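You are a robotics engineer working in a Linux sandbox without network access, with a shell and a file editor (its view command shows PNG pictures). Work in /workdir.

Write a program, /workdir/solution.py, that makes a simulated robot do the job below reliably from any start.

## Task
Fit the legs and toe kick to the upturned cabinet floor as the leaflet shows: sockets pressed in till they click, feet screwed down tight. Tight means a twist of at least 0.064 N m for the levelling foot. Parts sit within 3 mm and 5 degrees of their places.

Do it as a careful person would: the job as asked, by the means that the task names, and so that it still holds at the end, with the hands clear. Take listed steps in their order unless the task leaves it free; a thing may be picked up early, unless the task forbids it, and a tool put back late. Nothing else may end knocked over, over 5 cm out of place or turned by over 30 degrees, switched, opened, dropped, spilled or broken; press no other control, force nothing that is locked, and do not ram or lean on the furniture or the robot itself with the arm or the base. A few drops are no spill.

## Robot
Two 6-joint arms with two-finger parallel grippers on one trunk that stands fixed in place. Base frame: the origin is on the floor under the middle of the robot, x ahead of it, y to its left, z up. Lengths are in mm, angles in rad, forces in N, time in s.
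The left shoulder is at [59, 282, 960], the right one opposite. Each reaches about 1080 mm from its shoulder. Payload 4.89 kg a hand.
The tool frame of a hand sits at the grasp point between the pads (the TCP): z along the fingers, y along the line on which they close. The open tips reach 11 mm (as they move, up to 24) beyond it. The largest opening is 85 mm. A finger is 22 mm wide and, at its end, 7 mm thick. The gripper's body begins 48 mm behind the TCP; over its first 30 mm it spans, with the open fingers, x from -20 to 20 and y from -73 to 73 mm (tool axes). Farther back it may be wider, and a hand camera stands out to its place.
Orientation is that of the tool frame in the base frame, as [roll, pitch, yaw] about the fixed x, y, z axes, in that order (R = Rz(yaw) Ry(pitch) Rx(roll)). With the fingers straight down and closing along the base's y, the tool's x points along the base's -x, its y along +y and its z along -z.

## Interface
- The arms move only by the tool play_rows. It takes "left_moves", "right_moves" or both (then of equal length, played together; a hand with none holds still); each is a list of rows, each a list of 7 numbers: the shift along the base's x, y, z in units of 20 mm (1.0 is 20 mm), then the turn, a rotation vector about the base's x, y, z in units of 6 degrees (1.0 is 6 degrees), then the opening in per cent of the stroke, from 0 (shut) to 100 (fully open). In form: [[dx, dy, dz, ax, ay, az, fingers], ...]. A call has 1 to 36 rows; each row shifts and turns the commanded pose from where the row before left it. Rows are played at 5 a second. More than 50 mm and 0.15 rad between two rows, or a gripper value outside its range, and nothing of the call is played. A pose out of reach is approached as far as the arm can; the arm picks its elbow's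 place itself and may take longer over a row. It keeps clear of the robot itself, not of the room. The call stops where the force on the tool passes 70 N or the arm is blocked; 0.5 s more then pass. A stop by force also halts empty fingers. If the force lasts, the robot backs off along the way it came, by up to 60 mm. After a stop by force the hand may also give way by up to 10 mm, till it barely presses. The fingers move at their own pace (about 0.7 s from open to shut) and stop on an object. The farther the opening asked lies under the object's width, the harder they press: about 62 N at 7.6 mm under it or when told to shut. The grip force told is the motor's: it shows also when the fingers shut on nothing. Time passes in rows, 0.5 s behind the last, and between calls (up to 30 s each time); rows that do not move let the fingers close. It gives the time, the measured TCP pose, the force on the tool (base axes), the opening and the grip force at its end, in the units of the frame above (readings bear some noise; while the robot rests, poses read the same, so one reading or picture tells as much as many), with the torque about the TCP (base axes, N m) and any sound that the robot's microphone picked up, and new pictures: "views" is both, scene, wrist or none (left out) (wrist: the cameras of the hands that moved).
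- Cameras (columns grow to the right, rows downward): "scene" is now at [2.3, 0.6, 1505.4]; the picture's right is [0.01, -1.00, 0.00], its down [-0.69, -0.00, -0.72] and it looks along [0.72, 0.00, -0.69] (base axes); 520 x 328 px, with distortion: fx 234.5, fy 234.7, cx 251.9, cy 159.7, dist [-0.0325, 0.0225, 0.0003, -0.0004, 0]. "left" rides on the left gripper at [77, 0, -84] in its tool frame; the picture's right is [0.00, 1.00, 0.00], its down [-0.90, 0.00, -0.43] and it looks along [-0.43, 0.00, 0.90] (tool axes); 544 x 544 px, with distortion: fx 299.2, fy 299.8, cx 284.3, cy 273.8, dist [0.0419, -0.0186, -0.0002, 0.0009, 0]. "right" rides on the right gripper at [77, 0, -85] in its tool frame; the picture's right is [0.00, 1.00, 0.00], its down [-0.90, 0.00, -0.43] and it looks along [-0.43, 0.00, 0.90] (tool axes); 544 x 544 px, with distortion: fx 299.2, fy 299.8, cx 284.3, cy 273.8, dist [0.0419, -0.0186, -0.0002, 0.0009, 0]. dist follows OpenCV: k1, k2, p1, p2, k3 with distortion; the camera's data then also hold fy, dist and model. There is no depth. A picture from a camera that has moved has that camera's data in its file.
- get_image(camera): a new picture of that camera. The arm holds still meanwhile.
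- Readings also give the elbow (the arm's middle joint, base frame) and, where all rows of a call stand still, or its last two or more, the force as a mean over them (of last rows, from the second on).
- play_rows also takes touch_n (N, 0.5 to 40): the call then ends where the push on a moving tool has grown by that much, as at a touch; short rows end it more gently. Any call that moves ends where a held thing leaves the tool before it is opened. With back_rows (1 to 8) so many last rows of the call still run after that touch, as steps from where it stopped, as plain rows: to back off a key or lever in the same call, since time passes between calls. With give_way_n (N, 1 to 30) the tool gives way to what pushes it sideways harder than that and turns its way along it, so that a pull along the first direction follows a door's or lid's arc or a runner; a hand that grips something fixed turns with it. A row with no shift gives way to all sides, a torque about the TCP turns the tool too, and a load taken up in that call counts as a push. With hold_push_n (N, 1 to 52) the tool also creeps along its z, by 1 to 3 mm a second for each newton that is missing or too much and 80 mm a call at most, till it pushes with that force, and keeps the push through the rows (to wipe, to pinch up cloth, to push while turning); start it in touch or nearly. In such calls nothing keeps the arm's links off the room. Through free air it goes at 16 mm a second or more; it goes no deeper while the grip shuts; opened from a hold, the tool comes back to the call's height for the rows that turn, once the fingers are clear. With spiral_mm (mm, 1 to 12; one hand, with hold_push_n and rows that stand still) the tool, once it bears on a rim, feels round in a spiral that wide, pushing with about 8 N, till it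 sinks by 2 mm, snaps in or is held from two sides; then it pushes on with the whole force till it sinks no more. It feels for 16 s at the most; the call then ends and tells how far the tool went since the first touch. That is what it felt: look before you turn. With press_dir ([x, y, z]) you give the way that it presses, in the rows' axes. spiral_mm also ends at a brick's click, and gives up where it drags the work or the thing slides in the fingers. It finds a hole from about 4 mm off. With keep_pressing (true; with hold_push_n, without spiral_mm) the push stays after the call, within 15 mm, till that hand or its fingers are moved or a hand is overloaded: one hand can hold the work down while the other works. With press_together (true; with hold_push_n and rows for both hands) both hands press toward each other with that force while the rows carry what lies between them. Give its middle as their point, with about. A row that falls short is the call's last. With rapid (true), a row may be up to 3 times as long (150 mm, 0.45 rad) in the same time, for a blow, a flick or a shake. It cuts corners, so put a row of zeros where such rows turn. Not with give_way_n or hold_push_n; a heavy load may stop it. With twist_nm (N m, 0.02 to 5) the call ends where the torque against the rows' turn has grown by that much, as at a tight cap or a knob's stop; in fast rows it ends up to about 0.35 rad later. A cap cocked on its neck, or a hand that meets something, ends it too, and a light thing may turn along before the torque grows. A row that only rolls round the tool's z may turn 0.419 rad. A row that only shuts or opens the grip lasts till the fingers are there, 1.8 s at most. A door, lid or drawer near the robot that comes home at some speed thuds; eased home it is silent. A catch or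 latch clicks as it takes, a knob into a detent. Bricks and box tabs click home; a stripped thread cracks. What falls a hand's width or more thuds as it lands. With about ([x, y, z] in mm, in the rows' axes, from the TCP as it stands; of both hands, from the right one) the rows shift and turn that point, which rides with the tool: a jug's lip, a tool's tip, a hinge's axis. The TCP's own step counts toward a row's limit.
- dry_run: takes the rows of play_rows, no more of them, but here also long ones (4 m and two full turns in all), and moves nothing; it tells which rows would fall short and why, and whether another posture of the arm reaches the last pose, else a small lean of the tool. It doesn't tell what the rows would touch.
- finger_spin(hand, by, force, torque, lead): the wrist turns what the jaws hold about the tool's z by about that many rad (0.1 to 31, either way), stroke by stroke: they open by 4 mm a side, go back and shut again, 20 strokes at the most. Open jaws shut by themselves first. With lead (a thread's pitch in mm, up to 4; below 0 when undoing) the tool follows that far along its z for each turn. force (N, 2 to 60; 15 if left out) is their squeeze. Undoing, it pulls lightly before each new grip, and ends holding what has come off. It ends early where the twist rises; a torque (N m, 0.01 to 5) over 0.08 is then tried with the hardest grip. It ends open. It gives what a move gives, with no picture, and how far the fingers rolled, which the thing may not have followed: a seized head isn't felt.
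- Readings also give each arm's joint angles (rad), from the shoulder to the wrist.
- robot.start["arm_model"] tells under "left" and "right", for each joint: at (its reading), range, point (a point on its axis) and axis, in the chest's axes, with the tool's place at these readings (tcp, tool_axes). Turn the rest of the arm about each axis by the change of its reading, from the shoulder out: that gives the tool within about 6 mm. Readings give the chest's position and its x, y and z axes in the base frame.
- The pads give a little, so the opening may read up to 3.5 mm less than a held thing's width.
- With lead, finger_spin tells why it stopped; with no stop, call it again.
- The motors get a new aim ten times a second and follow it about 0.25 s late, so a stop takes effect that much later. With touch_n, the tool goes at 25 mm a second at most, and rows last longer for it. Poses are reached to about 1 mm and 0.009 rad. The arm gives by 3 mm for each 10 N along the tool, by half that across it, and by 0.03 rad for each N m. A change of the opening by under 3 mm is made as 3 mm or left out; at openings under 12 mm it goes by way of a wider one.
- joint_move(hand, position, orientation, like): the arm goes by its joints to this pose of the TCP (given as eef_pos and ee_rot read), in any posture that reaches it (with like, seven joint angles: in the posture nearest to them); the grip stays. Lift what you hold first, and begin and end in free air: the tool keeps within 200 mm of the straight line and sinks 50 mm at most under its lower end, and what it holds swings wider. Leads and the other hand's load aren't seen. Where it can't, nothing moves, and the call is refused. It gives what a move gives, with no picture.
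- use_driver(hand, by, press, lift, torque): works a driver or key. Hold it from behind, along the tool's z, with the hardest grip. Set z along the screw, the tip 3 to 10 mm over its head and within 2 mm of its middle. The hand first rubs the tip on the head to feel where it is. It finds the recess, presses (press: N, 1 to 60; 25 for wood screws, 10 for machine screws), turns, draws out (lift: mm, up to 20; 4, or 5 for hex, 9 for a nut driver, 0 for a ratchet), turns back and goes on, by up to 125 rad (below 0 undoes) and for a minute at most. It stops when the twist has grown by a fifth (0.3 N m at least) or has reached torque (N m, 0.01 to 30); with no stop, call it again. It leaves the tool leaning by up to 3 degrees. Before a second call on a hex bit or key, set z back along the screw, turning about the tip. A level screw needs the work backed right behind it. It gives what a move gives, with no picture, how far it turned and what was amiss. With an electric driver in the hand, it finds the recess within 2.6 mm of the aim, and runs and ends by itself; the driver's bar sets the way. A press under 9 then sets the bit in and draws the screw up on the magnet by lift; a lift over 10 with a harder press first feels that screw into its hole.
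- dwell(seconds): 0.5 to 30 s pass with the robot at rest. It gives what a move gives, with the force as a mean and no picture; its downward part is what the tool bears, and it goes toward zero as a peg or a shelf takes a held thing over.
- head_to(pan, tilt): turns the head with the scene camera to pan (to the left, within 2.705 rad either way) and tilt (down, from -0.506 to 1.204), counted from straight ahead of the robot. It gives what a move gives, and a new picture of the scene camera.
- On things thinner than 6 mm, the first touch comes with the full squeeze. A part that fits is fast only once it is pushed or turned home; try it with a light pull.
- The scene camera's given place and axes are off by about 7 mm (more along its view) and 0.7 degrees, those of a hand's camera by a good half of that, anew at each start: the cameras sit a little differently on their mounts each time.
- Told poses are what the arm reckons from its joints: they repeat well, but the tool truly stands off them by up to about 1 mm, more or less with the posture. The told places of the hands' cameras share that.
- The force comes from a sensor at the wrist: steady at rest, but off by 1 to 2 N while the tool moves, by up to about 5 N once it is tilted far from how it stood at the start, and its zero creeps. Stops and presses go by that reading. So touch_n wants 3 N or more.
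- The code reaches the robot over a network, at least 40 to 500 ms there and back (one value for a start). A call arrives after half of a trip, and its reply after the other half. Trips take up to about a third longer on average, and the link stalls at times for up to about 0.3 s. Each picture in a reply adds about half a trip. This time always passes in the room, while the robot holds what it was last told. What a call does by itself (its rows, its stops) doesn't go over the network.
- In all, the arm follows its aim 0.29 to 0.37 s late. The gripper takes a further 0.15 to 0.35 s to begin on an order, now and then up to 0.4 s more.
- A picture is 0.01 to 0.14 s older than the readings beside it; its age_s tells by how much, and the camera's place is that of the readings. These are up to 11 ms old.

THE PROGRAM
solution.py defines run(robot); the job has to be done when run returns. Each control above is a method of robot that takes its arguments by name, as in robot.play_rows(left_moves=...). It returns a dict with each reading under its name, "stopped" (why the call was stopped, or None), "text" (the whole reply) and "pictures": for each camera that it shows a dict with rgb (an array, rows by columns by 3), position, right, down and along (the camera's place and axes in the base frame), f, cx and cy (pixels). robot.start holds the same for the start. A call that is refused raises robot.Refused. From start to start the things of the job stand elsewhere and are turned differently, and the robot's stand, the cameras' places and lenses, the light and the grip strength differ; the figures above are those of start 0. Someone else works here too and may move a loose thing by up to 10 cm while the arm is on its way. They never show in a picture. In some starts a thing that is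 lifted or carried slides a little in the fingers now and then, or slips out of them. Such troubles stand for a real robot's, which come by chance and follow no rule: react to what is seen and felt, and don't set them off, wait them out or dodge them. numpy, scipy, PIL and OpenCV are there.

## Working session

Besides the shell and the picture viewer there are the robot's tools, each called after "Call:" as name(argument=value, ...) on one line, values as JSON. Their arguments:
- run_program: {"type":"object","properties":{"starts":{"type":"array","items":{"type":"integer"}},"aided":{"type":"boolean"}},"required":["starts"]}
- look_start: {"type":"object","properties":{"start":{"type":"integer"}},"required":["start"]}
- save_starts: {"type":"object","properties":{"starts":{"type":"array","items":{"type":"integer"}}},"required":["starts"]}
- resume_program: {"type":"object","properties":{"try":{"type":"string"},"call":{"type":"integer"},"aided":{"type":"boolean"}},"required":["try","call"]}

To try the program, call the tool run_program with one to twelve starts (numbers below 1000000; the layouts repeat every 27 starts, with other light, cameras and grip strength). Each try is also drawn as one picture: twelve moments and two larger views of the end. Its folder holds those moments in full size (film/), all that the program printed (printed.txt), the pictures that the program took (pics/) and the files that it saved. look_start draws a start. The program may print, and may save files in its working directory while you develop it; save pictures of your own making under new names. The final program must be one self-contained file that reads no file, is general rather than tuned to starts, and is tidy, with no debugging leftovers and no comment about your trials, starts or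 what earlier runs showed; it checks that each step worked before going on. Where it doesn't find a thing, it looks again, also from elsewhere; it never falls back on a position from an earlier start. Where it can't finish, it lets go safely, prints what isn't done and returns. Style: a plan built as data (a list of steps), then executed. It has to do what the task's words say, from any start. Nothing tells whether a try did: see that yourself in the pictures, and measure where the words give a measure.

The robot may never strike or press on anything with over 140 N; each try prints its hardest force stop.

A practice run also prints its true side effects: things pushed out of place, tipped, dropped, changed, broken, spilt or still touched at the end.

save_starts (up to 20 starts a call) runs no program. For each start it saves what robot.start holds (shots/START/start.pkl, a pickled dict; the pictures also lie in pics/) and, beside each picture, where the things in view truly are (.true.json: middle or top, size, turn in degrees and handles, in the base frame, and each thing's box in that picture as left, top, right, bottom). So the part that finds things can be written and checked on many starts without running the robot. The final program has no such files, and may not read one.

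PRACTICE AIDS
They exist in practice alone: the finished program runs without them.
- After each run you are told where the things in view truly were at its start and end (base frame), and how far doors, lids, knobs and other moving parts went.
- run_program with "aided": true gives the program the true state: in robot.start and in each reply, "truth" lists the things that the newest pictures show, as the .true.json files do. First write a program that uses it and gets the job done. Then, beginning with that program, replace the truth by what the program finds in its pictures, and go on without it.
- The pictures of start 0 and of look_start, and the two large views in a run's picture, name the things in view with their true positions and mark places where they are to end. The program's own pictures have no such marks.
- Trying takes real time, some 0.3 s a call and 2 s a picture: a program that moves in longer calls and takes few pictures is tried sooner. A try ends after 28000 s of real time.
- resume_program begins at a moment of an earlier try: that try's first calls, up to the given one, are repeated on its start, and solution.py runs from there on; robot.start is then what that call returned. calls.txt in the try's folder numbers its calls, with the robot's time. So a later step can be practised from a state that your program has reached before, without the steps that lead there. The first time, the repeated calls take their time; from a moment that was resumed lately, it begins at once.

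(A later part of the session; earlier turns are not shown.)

```bash
cd /workdir; cat src/00_head.py src/10_geometry.py src/15_parts.py src/30_arm.py src/40_plan.py
```

```text
"""Fits sockets, legs, clips, feet and the toe kick to the upturned cabinet floor.

The hand cameras find every part by fitting its shape to the edges in their pictures. Each part is then
gripped in a way that suits both where it lies and where it goes, measured again in the hand, put in by
feel, and checked. Lengths are in mm, angles in rad, forces in N; a pose is a 4 x 4 matrix.
"""
import copy
import itertools
import math
from dataclasses import dataclass
from functools import cached_property, lru_cache

import cv2
import numpy as np
from scipy import ndimage
from scipy.optimize import least_squares
from scipy.spatial.transform import Rotation

DEG = math.pi / 180
X, Y, Z = np.eye(3)
TABLE_TOP, MAT_TOP, PANEL_TOP = 740.0, 750.0, 768.0


class Setback(Exception):
    """An action did not come off. The step may be tried again, after a look around the point, if one is given."""

    def __init__(self, what, point=None):
        super().__init__(what)
        self.point = point


# ---------------------------------------------------------------- poses

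def length(v):
    return np.linalg.norm(v, axis=-1)


def unit(v):
    return v / np.maximum(length(v), 1e-12)[..., None]


def angle_between(a, b):
    return np.arctan2(length(np.cross(a, b)), (a * b).sum(-1))


def frame(axes=np.eye(3), origin=(0, 0, 0)):
    """Pose, or stack of poses, with these axes (as columns) and this origin."""
    axes, origin = np.asarray(axes, float), np.asarray(origin, float)
    pose = np.zeros(np.broadcast_shapes(axes.shape[:-2], origin.shape[:-1]) + (4, 4))
    pose[..., :3, :3], pose[..., :3, 3], pose[..., 3, 3] = axes, origin, 1
    return pose


def shift(by):
    return frame(origin=by)


def turn(axis, angle=1.0, about=(0, 0, 0)):
    """Turn by the rotation vector axis * angle about a point."""
    vector = np.asarray(angle)[..., None] * axis
    axes = Rotation.from_rotvec(vector.reshape(-1, 3)).as_matrix().reshape(vector.shape + (3,))
    return frame(axes, about - axes @ np.asarray(about, float))


def inverse(pose):
    return np.linalg.inv(pose)


def carried(pose, points):
    """Points given in a pose's frame, expressed in the outer frame."""
    return points @ np.swapaxes(pose[..., :3, :3], -1, -2) + pose[..., None, :3, 3]


def place_of(pose):
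    return pose[..., :3, 3]


def axis_of(pose):
    return pose[..., :3, 2]


def yaw_of(pose):
    return math.atan2(pose[1, 0] - pose[0, 1], pose[0, 0] + pose[1, 1])


def turn_between(a, b):
    """Rotation vector that takes the axes of a to those of b."""
    return Rotation.from_matrix(b[..., :3, :3] @ np.swapaxes(a[..., :3, :3], -1, -2)).as_rotvec()


def swing(a, b):
    """Shortest turn that takes direction a to direction b."""
    return turn(unit(np.cross(a, b) + 1e-9 * X), angle_between(a, b))


def wrapped(angle, period=2 * math.pi):
    return (angle + period / 2) % period - period / 2


# ---------------------------------------------------------------- shapes

def circle(radius, z, x=0.0, y=0.0, count=24):
    a = np.arange(count) * 2 * math.pi / count
    return np.c_[x + radius * np.cos(a), y + radius * np.sin(a), np.full(count, z)]


def hexagon(across, z, count=24):
    """Hexagon with two flats facing along y, drawn with as many points as a circle."""
    a = np.arange(count) * 2 * math.pi / count
    points = circle(across / 2, z, count=count)
    points[:, :2] /= np.cos(wrapped(a - math.pi / 2, math.pi / 3))[:, None]
    return points


def rectangle(x0, x1, y0, y1, z):
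    return np.array([[x0, y0, z], [x1, y0, z], [x1, y1, z], [x0, y1, z]], float)


def loft(*outlines):
    """Closed solid through a row of outlines."""
    ends = [np.broadcast_to(outline.mean(0), outline.shape) for outline in (outlines[0], outlines[-1])]
    return np.array([ends[0], *outlines, ends[1]])


def box(x0, x1, y0, y1, z0, z1):
    return loft(rectangle(x0, x1, y0, y1, z0), rectangle(x0, x1, y0, y1, z1))


def rod(radius, z0, z1, x=0.0, y=0.0, count=24):
    return loft(circle(radius, z0, x, y, count), circle(radius, z1, x, y, count))


def lathed(*profile):
    return loft(*(circle(radius, z) for radius, z in profile))


class Mesh:
    """Faces of some solids, and points along those edges that can show in a picture."""

    def __init__(self, solids, spacing=2.0):
        quads, edges, sides, first = [], [], [], 0
        for solid in solids:
            beside = np.roll(solid, -1, 1)
            quads.append(np.stack([solid[:-1], beside[:-1], beside[1:], solid[1:]], 2).reshape(-1, 4, 3))
            face = first + np.arange(len(quads[-1])).reshape(len(solid) - 1, -1)
            first += face.size
            for ends, axis in ((solid[1:], 1), (beside[:-1], 0)):
                edges.append(np.stack([solid[:-1], ends], 2).reshape(-1, 2, 3))
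                sides.append(np.c_[np.roll(face, 1, axis).ravel(), face.ravel()])
        quads, edges, sides = np.vstack(quads), np.vstack(edges), np.vstack(sides)
        self.normals = unit(np.cross(quads[:, 2] - quads[:, 0], quads[:, 3] - quads[:, 1]))
        self.levels = (self.normals * quads.mean(1)).sum(1)
        self.fences = np.cross(self.normals[:, None], np.roll(quads, -1, 1) - quads)
        self.fence_levels = (self.fences * quads).sum(2)
        run = edges[:, 1] - edges[:, 0]
        flatness = (self.normals[sides[:, 0]] * self.normals[sides[:, 1]]).sum(1)
        counts = np.where((length(run) > 0.3) & (flatness < 0.9999), np.ceil(length(run) / spacing), 0)
        edge = np.repeat(np.arange(len(edges)), counts.astype(int))
        along = np.concatenate([(np.arange(count) + 0.5) / count for count in counts if count])
        self.points = edges[edge, 0] + run[edge] * along[:, None]
        self.tangents, self.sides = unit(run[edge]), sides[edge]
        self.creases = np.select([flatness < 0.55, flatness < 0.85], [0.8, 0.3])[edge]

    def hides(self, eye, points):
        facing = self.normals @ eye > self.levels
        normals, fences, rays = self.normals[facing], self.fences[facing], points - eye
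        reach = (self.levels[facing] - normals @ eye) / np.minimum(rays @ normals.T, -1e-9)
        ray, face = np.nonzero(reach < 1 - 0.5 / length(rays)[:, None])
        hits = eye + rays[ray] * reach[ray, face, None]
        inside = np.einsum('ijk,ik->ij', fences[face], hits) >= self.fence_levels[facing][face] - 1e-6
        return np.bincount(ray[inside.all(1)], minlength=len(points)) > 0

    def shown(self, eye):
        """Points, directions and weights (1 on an outline) of the edges seen from a point of the mesh's frame."""
        facing = (self.normals @ eye > self.levels)[self.sides]
        weights = np.where(facing[:, 0] != facing[:, 1], 1.0, self.creases * facing[:, 0])
        index = np.flatnonzero(weights)
        index = index[~self.hides(eye, self.points[index])]
        return self.points[index], self.tangents[index], weights[index]


def skin(solids, spacing):
    """Points spread over the surfaces of some solids."""
    points = []
    for solid in solids:
        for low, high in zip(solid, solid[1:]):
            rise = np.linspace(0, 1, math.ceil(length(high - low).max() / spacing) + 1)[:, None, None]
            rings = low + rise * (high - low)
            run = np.roll(rings, -1, 1) - rings
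            for part in np.linspace(0, 1, math.ceil(length(run).max() / spacing) + 1)[:-1]:
                points.append((rings + part * run).reshape(-1, 3))
    points = np.vstack(points)
    return points[np.unique((points / (0.6 * spacing)).round(), axis=0, return_index=True)[1]]


def block(x0, x1, y0, y1, z0, z1, corner=0.0):
    """Box with rounded upright edges, as middle, half sizes and corner radius."""
    return [(x0 + x1) / 2, (y0 + y1) / 2, (z0 + z1) / 2, (x1 - x0) / 2, (y1 - y0) / 2, (z1 - z0) / 2, corner]


def drum(radius, z0, z1):
    return block(-radius, radius, -radius, radius, z0, z1, radius)


@dataclass(eq=False)
class Kind:
    """A kind of thing. Its frame has the axes of the panel when the thing is fitted."""
    name: str
    solids: list            # what it looks like
    blocks: list            # what the hand has to keep clear of
    symmetry: int = 1       # turns about z that leave it alike; 0 if it is round

    @cached_property
    def mesh(self):
        return Mesh(self.solids, spacing=max(2.0, self.size / 35))

    @cached_property
    def cloud(self):
        return skin(self.solids, max(8.0, self.size / 10))

    @cached_property
    def corners(self):
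        return np.vstack([solid.reshape(-1, 3) for solid in self.solids])

    @cached_property
    def middle(self):
        return (self.corners.min(0) + self.corners.max(0)) / 2

    @cached_property
    def size(self):
        return length(self.corners - self.middle).max()


STATIONS = {'front left': (-20, 105), 'front right': (-20, -105), 'rear left': (95, 105), 'rear right': (95, -105)}
PEG_HOLES = [(x, y + aside) for x, y in STATIONS.values() for aside in (-16, 16)]

PANEL = Kind('panel',
             [box(-135, 135, -150, 150, -18, 0)] + [rod(5, -1, 0.01, x, y, 12) for x, y in PEG_HOLES],
             [block(-135, 135, -150, 150, -18, 0)])
SOCKET = Kind('socket',
              [box(-23.4, 23.4, -29.5, 29.5, 0.2, 5.2),
               loft(circle(19.3, 5.2), circle(19.3, 30), hexagon(24.4, 30), hexagon(33, 29)),
               rod(4.5, -10, 0, 0, -16, 8), rod(4.5, -10, 0, 0, 16, 8)],
              [block(-24, 24, -30, 30, 0, 5), drum(20, 5, 30), block(-5, 5, -21, 21, -10, 0, 5)], symmetry=2)
LEG = Kind('leg',
           [loft(hexagon(23.8, 0.8), hexagon(23.8, 19.7)), lathed((16, 19.7), (16, 67.3), (15.2, 69.3)),
            lathed((12.8, 69.3), (12.8, 82.1), (11.2, 84.7))],
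           [drum(14, 0, 19.5), drum(16, 19.5, 69), drum(13, 69, 85)], symmetry=6)
CLIP = Kind('clip',
            [np.array([circle(16.5, 0), circle(21.1, 0), circle(21.1, 13.8), circle(16.5, 13.8), circle(16.5, 0)]),
             box(-30.7, -18.6, -11, 11, 0, 7.3),
             loft(rectangle(-35.3, -30.7, -11.1, 11.1, 0), rectangle(-35.3, -30.7, -11.1, 11.1, 23.7),
                  rectangle(-34.1, -32.1, -6.1, 6.1, 34))],
            [drum(21, 0, 14), block(-31, -18, -11, 11, 0, 7.5), block(-35.5, -30.5, -11, 11, 0, 34)])
FOOT = Kind('foot',
            [lathed((18.6, 0), (19.5, 4), (19.5, 29.2)), lathed((25, 29.2), (25, 34.3), (23.6, 36))],
            [drum(20, 0, 29), drum(25, 29, 36)], symmetry=0)
BOARD = Kind('toe kick',
             [box(-8, 8, -150, 150, 0, 103), box(8, 16.3, -119.5, -90, 40.5, 62.5), box(8, 16.3, 90, 119.5, 40.5, 62.5)],
             [block(-8, 8, -150, 150, 0, 103), block(8, 16, -120, -90, 40, 63), block(8, 16, 90, 120, 40, 63)])
LEAFLET = Kind('leaflet',
               [loft(*(rectangle(0, depth, -210, 210, z) for depth, z in ((5, 0), (170, 93), (5, 297))))],
               [block(-2, 170, -212, 212, -5, 305)])
RESTS = ([(x - 3, x + 3, 193, 352, -18, -8) for x in (-132, -98, -42, -8)] + [(35, 150, -345, -205, -18, -6)]
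         + [(x - 15, x + 15, y, y + 11, -18, 4) for x in (-60, 60) for y in (385, 414)])
TABLE = Kind('table',
             [box(*rest) for rest in RESTS],
             [block(*rest) for rest in RESTS] + [block(-175, 175, -440, 440, -28, -18), block(-300, 600, -700, 700, -128, -28)])


@dataclass(eq=False)
class Thing:
    kind: Kind
    pose: np.ndarray
    merit: float = 1.0      # how well the pictures bear it out

    @property
    def middle(self):
        return carried(self.pose, self.kind.middle[None])[0]


def finger_tip(width):
    """How far the finger tips reach beyond the TCP at this opening."""
    return math.sqrt(57.15 ** 2 - (width / 2 - 5) ** 2) - 32.7


@lru_cache(maxsize=None)
def gripper(width):
    """The fingers, their links and the palm, in the tool's frame."""
    tip, gap = finger_tip(width), width / 2
    solids = [box(-20, 20, -42, 42, -100, -48)]
    for side in (1, -1):
        for sections in ([(11, gap, gap + 14, tip - 38), (11, gap, gap + 12, tip - 14), (11, gap, gap + 7.5, tip)],
                         [(20, 6, 70, -75), (20, gap + 9, gap + 33, tip - 45), (14, gap + 4, gap + 19, tip - 32)]):
            solids.append(loft(*(rectangle(-x, x, *sorted((side * y0, side * y1)), z) for x, y0, y1, z in sections)))
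    return Kind('gripper', solids, [])


@lru_cache(maxsize=None)
def hand_balls(width):
    """Balls (x, y, z, radius) that cover the hand, its camera and its cable plug, in the tool's frame."""
    tip, gap = finger_tip(width), width / 2
    half = [(x, gap + y, tip - back, 2) for x in (-9, 0, 9)
            for y, back in ((2, 2), (5.5, 2), (2, 10), (9, 10), (2, 20), (11, 20), (2, 32))]
    half += [(x, y, z, radius) for x in (-7, 7)
             for y, z, radius in ((gap + 13, tip - 32, 8), (gap + 22, tip - 46, 13), (gap / 2 + 40, tip / 2 - 58, 15),
                                  (55, -72, 17), (26, -66, 21))]
    half += [(72, 8, -99, 24), (88, 8, -99, 24), (-40, 8, -92, 22), (-40, 8, -108, 22)]
    middle = [(0, 0, -68, 22), (0, 0, -118, 45), (0, 0, -155, 45), (0, 0, -195, 48)]
    return np.vstack([half, np.multiply(half, (1, -1, 1, 1)), middle])


# ---------------------------------------------------------------- arms

SHOULDER = np.array([60.0, 420.0, 960.0])
UPPER_ARM, FOREARM, WRIST_OFFSET, WRIST_LINK, HAND_LENGTH = 425.0, 392.0, 133.3, 100.0, 242.0
ROLL_LIMIT = 170 * DEG
DOWN = np.diag([-1.0, 1.0, -1.0])
OPEN = 85.0
TURN_STEP, ROLL_STEP = 0.14, 0.4     # the most that a row turns the tool, and rolls it about its own axis


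@dataclass
class Posture:
    """How an arm stands to hold its tool at a pose."""
    spare: np.ndarray       # reach left over
    roll: np.ndarray        # angle of the last joint
    bend: np.ndarray        # how far the tool points out of the arm's plane
    joints: np.ndarray      # points along the wrist and the forearm's end

    def possible(self, spare=12.0, roll=ROLL_LIMIT):
        return (self.spare > spare) & (self.spare < 480) & (abs(self.roll) < roll) & (self.bend < 62 * DEG)


class Arm:
    def __init__(self, robot, name):
        self.robot, self.name = robot, name
        self.side = 1 if name == 'left' else -1
        self.base = SHOULDER * [1, self.side, 1]
        self.opening = OPEN
        self.mount = np.eye(4)      # how the camera truly sits, against its told place
        self.wood = 0.0             # the warmth of wood in its pictures
        self.view = None            # its newest picture
        self.held = None            # the part in the hand, in the tool's frame
        self.heard = ''             # the sounds since this was last cleared
        self.unloaded = np.zeros(3)     # what the force read when the hand last touched nothing
        self.read(robot.start)

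    def read(self, reply):
        axes = Rotation.from_euler('xyz', reply[self.name + '_ee_rot']).as_matrix()
        self.pose = frame(axes, reply[self.name + '_eef_pos'])
        self.force = np.array(reply[self.name + '_force'], float)
        self.torque = np.array(reply[self.name + '_torque'], float)
        self.width = reply[self.name + '_grip_width']
< truncated lines 355-478 >
...), BOARD: (0,)}
ROUND_GRIPPED = (LEG, FOOT)


def gaps(points, radii, things, most=30.0):
    """Distance of each ball from the nearest of some things, up to a most; below zero where they meet."""
    shape, radii = points.shape[:-1], np.broadcast_to(radii, points.shape[:-1]).ravel()
    points, nearest = points.reshape(-1, 3), np.full(radii.shape, most)
    for thing in things:
        local, blocks = carried(inverse(thing.pose), points), np.array(thing.kind.blocks)
        low, high = (blocks[:, :3] - blocks[:, 3:6]).min(0), (blocks[:, :3] + blocks[:, 3:6]).max(0)
        index = np.flatnonzero(np.maximum(low - local, local - high).max(1, initial=-np.inf) < radii + most)
        for *shape_, corner in blocks if len(index) else ():
            out = abs(local[index] - shape_[:3]) - shape_[3:]
            side = out[:, :2] + corner
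            side = np.hypot(*np.maximum(side, 0).T) + np.minimum(np.maximum(*side.T), 0) - corner
            gap = np.hypot(np.maximum(side, 0), np.maximum(out[:, 2], 0)) + np.minimum(np.maximum(side, out[:, 2]), 0)
            nearest[index] = np.minimum(nearest[index], gap - radii[index])
    return nearest.reshape(shape)


def clearance(arm, tools, width, things, held=None):
    """How near the hand, the wrist and a held part come to some things at each tool pose."""
    balls, joints = hand_balls(round(min(width, OPEN))), arm.posture(tools).joints
    if held:
        balls = np.vstack([balls, np.pad(carried(held.pose, held.kind.cloud), ((0, 0), (0, 1)))])
    points = np.concatenate([carried(tools, balls[:, :3]), joints], -2)
    return gaps(points, np.r_[balls[:, 3], np.full(joints.shape[-2], 60)], things).min(-1)


def backed(tool, by=STANDOFF):
    return tool @ shift(-by * Z)


@lru_cache(maxsize=None)
def grips_of(kind):
    """Tool poses in a part's frame, widths and costs of all the ways to grip it."""
    found = []
    for hold in HOLDS[kind]:
        tools = np.array([hold.tool(azimuth * DEG, lean * DEG) for azimuth in hold.azimuths for lean in hold.leans])
        room = np.inf
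        for extra, back in ((5, 0), (PLAY, 0), (PLAY, 12), (PLAY, 25)):
            balls = hand_balls(round(hold.width + extra))
            room = np.minimum(room, gaps(carried(backed(tools, back), balls[:, :3]), balls[:, 3], [Thing(kind, np.eye(4))]).min(1))
        found += [(tool, hold.width, hold.cost) for tool in tools[room > 0]]
    return tuple(map(np.array, zip(*found)))


def gripping_frame(part):
    """A part's pose; for one that is round to the fingers and lies tilted, spun so that its y is level."""
    if part.kind in ROUND_GRIPPED and abs(part.pose[2, 2]) < 0.995:
        return part.pose @ turn(Z, math.atan2(part.pose[2, 1], part.pose[2, 0]))
    return part.pose


def stance(arm, tools, widths, things, rise=35.0):
    """The cost of gripping or letting go at each tool pose, with room to come in and to lift; inf if there is none."""
    posture, lean = arm.posture(tools), angle_between(axis_of(tools), -Z)
    cost = ((lean / (30 * DEG)) ** 2 + 15 / np.maximum(posture.spare, 1)
            + 0.6 * (posture.roll / (150 * DEG)) ** 2 + 0.3 * (posture.bend / (40 * DEG)) ** 2)
    possible = (posture.possible() & (lean < 64 * DEG)
                & arm.posture(shift(rise * Z) @ tools).possible() & arm.posture(backed(tools)).possible())
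    cost[~possible] = np.inf
    for width, (extra, back) in itertools.product(np.unique(widths), ((PLAY, 0), (0, 0), (PLAY, 20), (PLAY, 45), (PLAY, STANDOFF))):
        index = np.isfinite(cost) & (widths == width)
        room = clearance(arm, backed(tools[index], back), width + extra, things)
        cost[index] += np.where(room > 1, 1.5 / np.maximum(room, 1), np.inf)
    return cost


# ---------------------------------------------------------------- what is where

@dataclass(frozen=True)
class Seat:
    """Where and how a kind of part goes in, over its station on the panel."""
    height: float           # of the part's origin when it is in
    entry: float            # how much higher it starts to go in
    rim: float              # height of the opening that takes it
    entered: float = 3.0    # it is home when it bears no more than this too high; a socket has to snap
    pushes: tuple = (10,)   # the forces that help it in, one after the other
    support: Kind = None    # the part that has this opening


SEATS = {SOCKET: Seat(0, 17, 0, pushes=(22, 42, 52)),
         LEG: Seat(10.5, 27, 30, 4, support=SOCKET),
         CLIP: Seat(30, 73, 95, 4, support=LEG),
         FOOT: Seat(89, 15, 95, support=LEG),
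         BOARD: Seat(0.5, 84, 64, pushes=(6,))}
PLACES = {**STATIONS, 'front': (-64, 0)}
SPARE_SPOTS = [(-90, 0), (-95, 80), (-95, -80), (30, 0)]
THREAD = 6 * math.pi            # the turn that screws a foot down
LEAD = 3 / (2 * math.pi)        # how far it sinks for each radian


class Bench:
    """The things on the table. A part that is in a hand is not among them."""

    def __init__(self):
        self.panel = None
        self.fixtures = []
        self.loose = []
        self.fitted = {}        # (kind, place): thing
        self.unexplained = []   # points where something lies that was not recognised

    def things(self, *but):
        return [thing for thing in (self.panel, *self.fixtures, *self.loose, *self.fitted.values()) if thing and thing not in but]

    def greys(self):
        return [thing for thing in self.things() if thing.kind not in (PANEL, TABLE)]

    def local(self, pose):
        return inverse(self.panel.pose) @ pose

    def on_panel(self, part):
        return (abs(self.local(shift(part.middle))[:2, 3]) < (150, 165)).all()

    def onto_table(self, points):
        """The nearest points within that part of the table where parts can lie."""
        return np.clip(points, *place_of(self.fixtures[0].pose) + [[-230, -570, -30], [420, 570, 300]])

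    def move_panel(self, pose):
        move = pose @ inverse(self.panel.pose)
        for thing in (self.panel, *self.fitted.values()):
            thing.pose = move @ thing.pose

    def track(self, views, held=()):
        """Follows the panel, which is loose on its mat, and what is fitted to it; tells whether the pictures agree."""
        self.move_panel(shift([*self.panel.pose[:2, 3], PANEL_TOP]) @ turn(Z, yaw_of(self.panel.pose)))
        sockets, others = [thing for thing in self.fitted.values() if thing.kind is SOCKET], [*self.things(), *held]
        self.move_panel(fitted(self.panel, views, [4, 4, 0.5, 0.1 * DEG, 0.1 * DEG, 2 * DEG], others,
                               (10, 7, 4, 2.5, 1.5), riders=sockets))
        merit, edges = agreement(self.panel, views, others)
        return merit > THERE or edges < 25

    def take_stock(self, views, low, high):
        """Brings the loose parts up to date with some pictures, and looks for more in a region."""
        for part in list(self.loose):
            if seen := best_views(views, part.middle, self.things(part)):
                again = settled(part.kind, part.pose, seen, self.things(part), rough=())
                if again.merit < SURE or length(again.middle - part.middle) > 8:
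                    self.loose.remove(part)
        if not any(thing.kind is BOARD for thing in self.things()):
            board = spot_board(views, low, high, self.greys())
            self.loose += [board] * int(board.merit > SURE)
        for lump in grey_lumps(views, [*low[:2], TABLE_TOP + 3], [*high[:2], TABLE_TOP + 120], self.greys()):
            lump = lump[grey_votes(views, lump, self.greys()) >= 2]
            if len(lump) > 250 and lump[:, 2].min() < PANEL_TOP + 25:
                part = identify(lump, (SOCKET, LEG, CLIP, FOOT), views, self.things())
                if part and part.merit > SURE:
                    self.loose.append(part)
                else:
                    self.unexplained.append(lump.mean(0))

    def rests(self, kind, but=None):
        """Poses in the panel's frame in which a part can be put down there for the time being."""
        others = [thing for thing in self.things(but) if thing.kind not in (PANEL, TABLE)]
        spots = np.c_[SPARE_SPOTS, np.full(len(SPARE_SPOTS), 15)]
        spot = spots[gaps(carried(self.panel.pose, spots), 0, others, 70.0).argmax()]
        poses = []
        for tilt, yaw in itertools.product(TILTS_AT_REST[kind], range(0, 360, 30)):
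            pose = turn(Z, yaw * DEG) @ turn(Y, tilt * DEG) @ shift(-kind.middle)
            pose = shift([*spot[:2], -carried(pose, kind.corners)[:, 2].min()]) @ pose
            if gaps(carried(self.panel.pose @ pose, kind.cloud), 0, others).min() > 8:
                poses.append(pose)
        return np.reshape(poses, (-1, 4, 4))


def seat_of(kind, place):
    return shift([*PLACES[place], SEATS[kind].height])


# ---------------------------------------------------------------- planning

REGRIP_COST = 3.0
MARGIN = 18.0


@dataclass
class Transfer:
    """One carry of a part: to its seat, or to a rest from which it can be gripped better."""
    cost: float
    arm: Arm
    part: Thing
    tool: np.ndarray
    width: float
    rest: np.ndarray = None


def plan_transfer(arms, bench, parts, seat):
    """The first carry on the cheapest way to bring one of some parts to a seat."""
    kind = parts[0].kind
    grips, widths, grip_costs = grips_of(kind)
    others = bench.things(*parts) if len(parts) == 1 else bench.things()

    def costs(arm, poses, things, **options):
        return stance(arm, poses[..., None, :, :] @ grips, widths, things, **options)

    def first_carry(onward, rests=None):
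        transfers = []
        for (arm, part), start in starts.items():
            totals = start + onward[arm]
            rest, grip = np.unravel_index(totals.argmin(), totals.shape)
            transfers.append(Transfer(totals.min(), arm, part, gripping_frame(part) @ grips[grip], widths[grip],
                                      None if rests is None else rests[rest]))
        return min(transfers, key=lambda transfer: transfer.cost)

    starts = {(arm, part): costs(arm, gripping_frame(part), bench.things(part)) + grip_costs + 6 * max(0.65 - part.merit, 0)
              for arm in arms for part in parts}
    goals = twins(kind, bench.panel.pose @ seat)[:, None] @ turn(Z, np.array([-25, 0, 25] if kind is LEG else [0]) * DEG)
    ends = {arm: costs(arm, goals, others, rise=SEATS[kind].entry).mean(1).min(0, keepdims=True) for arm in arms}
    direct, rests = first_carry(ends), bench.rests(kind, parts[0])
    if direct.cost < REGRIP_COST + 3 or not len(rests):
        return direct
    stops = {arm: costs(arm, bench.panel.pose @ rests, others) for arm in arms}
    onward = ends
    for _ in range(3):
        remaining = np.min([(stops[arm] + grip_costs + onward[arm]).min(1) for arm in arms], 0)
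        by_rest = {arm: stops[arm] + REGRIP_COST + remaining[:, None] for arm in arms}
        onward = {arm: np.minimum(ends[arm], by_rest[arm].min(0)) for arm in arms}
    return min(direct, first_carry(by_rest, rests), key=lambda transfer: transfer.cost)


def route(arm, goal, width, bench):
    """The shortest of some ways to a pose that keeps clear of everything."""
    def over(pose, level, back):
        return shift(max(level - pose[2, 3], 0) * Z + back * unit((arm.base - place_of(pose)) * [1, 1, 0])) @ pose

    things, ends = bench.things(), np.array([arm.pose, goal])
    needed = min(MARGIN, clearance(arm, ends, width, things, arm.held).min() - 1.5)
    line = np.linspace(*place_of(ends)[:, :2], 12)
    tops = [carried(part.pose, part.kind.corners)[:, 2].max() for part in bench.loose
            if part.kind is not BOARD and length(line - part.middle[:2]).min() < 150]
    below = carried(arm.held.pose, arm.held.kind.corners) if arm.held else np.array([24 * Z])
    cruise = max(tops, default=0) + 12 + (ends[:, 2, 3] - carried(ends, below)[..., 2].min(1)).max()
    ways = [[goal]] if length(line[0] - line[-1]) < 110 or cruise < ends[:, 2, 3].min() else []
    ways += [[over(arm.pose, level, first), over(goal, level, second), goal]
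             for level in np.arange(max(cruise, ends[:, 2, 3].min()), 1100, 25)
             for first, second in ((0, 0), (0, 60), (60, 0), (60, 60), (140, 140))]
    for stops in ways:
        probe = arm.through(stops, step=14)
        if arm.posture(probe).possible(spare=4).all() and clearance(arm, probe, width, things, arm.held).min() > needed:
            return arm.through(stops)
    raise Setback(f'the {arm.name} hand has no clear way')


def vantage(arm, tool, point, bench, but=None):
    """A pose near a tool pose from which the camera sees a point past the fingers and what they hold."""
    offsets = np.array(list(itertools.product((-60, -30, 0, 30, 60), (-60, -30, 0, 30, 60), (15, 45, 80))))
    poses, things = shift(offsets) @ tool, bench.things(but)
    usable = arm.posture(poses).possible() & (clearance(arm, poses, arm.width, bench.things(), arm.held) > 12)
    if not usable.any():
        raise Setback(f'the {arm.name} hand has no room to look')
    merits = []
    for pose, offset in zip(poses[usable], offsets[usable]):
        view = arm.view.imagined(pose)
        steepness = unit(view.eye - point)[2]
        merits.append(view.sight(point, things + ([arm.load(pose)] if arm.held else [])) * steepness - length(offset) / 2000)
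    return poses[usable][np.argmax(merits)]


@dataclass
class Strokes:
    """A way to turn a foot: the tool swings about the foot's axis, clockwise from the first angle to the last."""
    arm: Arm
    grip: np.ndarray        # the tool's pose from the foot's origin at angle 0
    first: float
    last: float
    entry: float            # the angle at which the hand comes and leaves
    step: float             # the most that a row may turn


def plan_strokes(arms, foot, things):
    """The strokes with which a foot is screwed down soonest."""
    hold, angles = HOLDS[FOOT][0], np.arange(0, 720, 5) * DEG
    plans = []
    for arm, lean in itertools.product(arms, np.arange(-35, 36, 5) * DEG):
        grip = hold.tool(0, lean)
        tools = shift(place_of(foot.pose)) @ turn(Z, angles) @ grip
        free = (arm.posture(tools).possible(spare=15, roll=ROLL_LIMIT - 8 * DEG)
                & (clearance(arm, tools, hold.width + PLAY + 4, things) > 6))
        entries = stance(arm, tools, np.full(len(tools), hold.width), things, 0)
        step = ROLL_STEP if lean == 0 else TURN_STEP
        for run, in ndimage.find_objects(ndimage.label(free)[0]):
            span, entry = np.ptp(angles[run]), np.argmin(entries[run] - 0.5 * angles[run])
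            if span > 0.5 and np.isfinite(entries[run][entry]):
                strokes = Strokes(arm, grip, angles[run][-1], angles[run][0], angles[run][entry], step)
                plans.append((0.4 / step + 3 / span + 2 * abs(lean) + length(foot.middle - arm.base) / 1000, strokes))
    if not plans:
        raise Setback('no hand has room to turn the foot')
    return min(plans, key=lambda plan: plan[0])[1]
```

```bash
cd /workdir; sed -n 38,125p src/30_arm.py; sed -n 1,45p src/40_plan.py
```

```text
        axes = Rotation.from_euler('xyz', reply[self.name + '_ee_rot']).as_matrix()
        self.pose = frame(axes, reply[self.name + '_eef_pos'])
        self.force = np.array(reply[self.name + '_force'], float)
        self.torque = np.array(reply[self.name + '_torque'], float)
        self.width = reply[self.name + '_grip_width']
        self.stopped = reply['stopped'] or ''
        self.heard += reply.get('heard') or ''
        if self.name in (reply.get('pictures') or {}):
            self.view = View(reply['pictures'][self.name], self)

    def load(self, tool=None):
        """The part in the hand as it stands in the room."""
        return Thing(self.held.kind, (self.pose if tool is None else tool) @ self.held.pose)

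    def gripping(self):
        return self.width > self.opening + 3

    def posture(self, pose):
        along = axis_of(pose)
        wrist = place_of(pose) - HAND_LENGTH * along
        out = wrist - self.base
        aside = np.arcsin(np.minimum(WRIST_OFFSET / length(out[..., :2]), 1))
        heading = np.arctan2(out[..., 1], out[..., 0]) + self.side * aside
        across = np.stack([-np.sin(heading), np.cos(heading), np.zeros_like(heading)], -1)
        link = unit(np.cross(along, across))
        bent = wrist - WRIST_LINK * link
        forearm_end = bent + self.side * WRIST_OFFSET * across
        return Posture(
            spare=UPPER_ARM + FOREARM - length(forearm_end - self.base),
            roll=np.arctan2((link * pose[..., :3, 1]).sum(-1), -(link * pose[..., :3, 0]).sum(-1)),
            bend=abs(math.pi / 2 - angle_between(along, across)),
            joints=np.stack([wrist, (wrist + bent) / 2, bent, (bent + forearm_end) / 2, forearm_end], -2))

    def between(self, a, b, parts):
        """Poses these parts of the way from a to b, with the last joint turning within its range."""
        tilt = turn_between(np.eye(4), swing(axis_of(a), axis_of(b)))
        poses = frame((turn(tilt, parts) @ a)[:, :3, :3], place_of(a) + np.outer(parts, place_of(b - a)))
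        rolls = np.interp(parts, [0, 1], [self.posture(a).roll, self.posture(b).roll])
        return poses @ turn(Z, rolls - self.posture(poses).roll)

    def line(self, a, b, step=46.0, turn_step=TURN_STEP):
        """One pose a row from a to b, starting and ending at half speed."""
        probe = self.between(a, b, np.linspace(0, 1, 9))
        turning = 8 * length(turn_between(probe[:-1], probe[1:])).max()
        steps = np.ones(math.ceil(max(length(place_of(b - a)) / step, turning / turn_step)) + 1)
        steps[[0, -1]] = 0.5
        return self.between(a, b, np.cumsum(steps) / steps.sum())

    def through(self, poses, step=46.0):
        stops = [self.pose, *poses]
        return np.concatenate([self.line(a, b, step) for a, b in zip(stops, stops[1:])])

    def play(self, path=(), opening=None, rest=0, look=False, **options):
        """Plays a path and then some rows at rest, with one opening or one a row; tells whether it ran to its end."""
        poses = np.array([self.pose, *path])
        poses = np.concatenate([poses, poses[-1:].repeat(rest + 3 * look, 0)])
        openings = np.broadcast_to(np.clip(self.opening if opening is None else opening, 0, OPEN), len(poses) - 1)
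        self.opening = openings[-1]
        rows = np.c_[np.diff(place_of(poses), axis=0) / 20, turn_between(poses[:-1], poses[1:]) / (6 * DEG), 100 * openings / OPEN]
        for first in range(0, len(rows), 36):
            views = {'views': 'wrist'} if look and first + 36 >= len(rows) else {}
            self.read(self.robot.play_rows(**{self.name + '_moves': rows[first:first + 36].tolist()}, **options, **views))
            if self.stopped:
                break
        return not self.stopped

    def relax(self):
        """Rises out of a downward push until the force on the tool is again about what it was in free air."""
        for _ in range(5):
            push = self.force[2] - self.unloaded[2]
            if push < 4:
                break
            self.play([shift(0.44 * push * Z) @ self.pose], rest=1)

    def at(self, pose, within=4.0):
        return length(place_of(pose - self.pose)) < within and length(turn_between(pose, self.pose)) < 3 * DEG

    def pointing_down(self, point, yaw=0.0, spare=25.0):
        """Pose with the fingers down at a point, leaning outward only as far as the reach demands."""
        outward = unit((point - self.base) * [1, 1, 0])
        leans = turn(np.cross(outward, Z), np.arange(0, 50, 3) * DEG)
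        poses = frame((leans @ turn(Z, yaw))[:, :3, :3] @ DOWN, point)
        return poses[np.argmax(np.r_[self.posture(poses).spare[:-1] > spare, True])]

    def parking(self):
        return frame(DOWN, [440, self.side * 600, 1010])


# ---------------------------------------------------------------- grips

PLAY = 12.0         # how much wider than a part the fingers open
SQUEEZE = 9.0       # how far under its width they are told to close
STANDOFF = 70.0     # how far back along the fingers the hand stands before and after a grip


@dataclass
class Hold:
    """Two opposite faces by which a part can be gripped, in the part's frame."""
    width: float
    point: tuple            # midway between the faces
    depth: float            # how far the finger tips pass that point
    floor: float            # the tips stay above this
    azimuths: range         # of the closing line, in degrees from y
    leans: range            # of the fingers about that line, in degrees from straight down
    cost: float = 0.0

    def tool(self, azimuth, lean):
        x, y, z = self.point
        z = max(z, self.floor + self.depth * math.cos(lean) + 11 * abs(math.sin(lean)))
        return shift([x, y, z]) @ turn(Z, azimuth) @ turn(Y, lean) @ frame(DOWN) @ shift((self.depth - finger_tip(self.width)) * Z)


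ALL_ROUND, ENDWAYS, SIDEWAYS = range(0, 360, 20), range(90, 360, 180), range(0, 360, 180)
FROM_ABOVE, FROM_BELOW = range(-120, 121, 10), range(120, 241, 10)
HOLDS = {
    SOCKET: [Hold(36, (0, 0, 17), 10, 7.5, range(0, 360, 60), FROM_ABOVE),
             Hold(41.6, (0, 0, 17), 10, 7.5, range(30, 360, 60), FROM_ABOVE, 0.8),
             Hold(48, (0, 0, 2.5), 8, -99, ENDWAYS, FROM_BELOW), Hold(60, (0, 0, 2.5), 8, -99, SIDEWAYS, FROM_BELOW)],
    LEG: [Hold(32, (0, 0, 46), 8, 25, ALL_ROUND, FROM_ABOVE),
          Hold(32, (0, 0, 28), 6, -99, SIDEWAYS, range(80, 281, 10), 0.3),
          Hold(25.5, (0, 0, 7), 5, -99, SIDEWAYS, range(80, 281, 10), 2.0)],
    CLIP: [Hold(42, (0, 0, 7), 5, 2.8, range(0, 360, 15), FROM_ABOVE),
           Hold(42, (0, 0, 7), 5, -99, range(0, 360, 15), FROM_BELOW),
           Hold(56.4, (-7.1, 0, 7), 5, 2.8, ENDWAYS, FROM_ABOVE, 1.0),
           Hold(22.2, (-33, 0, 15), 6, 4, SIDEWAYS, FROM_ABOVE, 1.5)],
    FOOT: [Hold(49.5, (0, 0, 32), 10, 8, ALL_ROUND, FROM_ABOVE), Hold(38, (0, 0, 13), 8, -99, ALL_ROUND, FROM_BELOW)],
    BOARD: [Hold(16, (0, 0, 80), 17, 0, ENDWAYS, range(-40, 41, 10))],
}
TILTS_AT_REST = {SOCKET: (0, 98, -98), LEG: (0, -90), CLIP: (0, -90), FOOT: (0, -77), BOARD: (0,)}
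ROUND_GRIPPED = (LEG, FOOT)


def gaps(points, radii, things, most=30.0):
```

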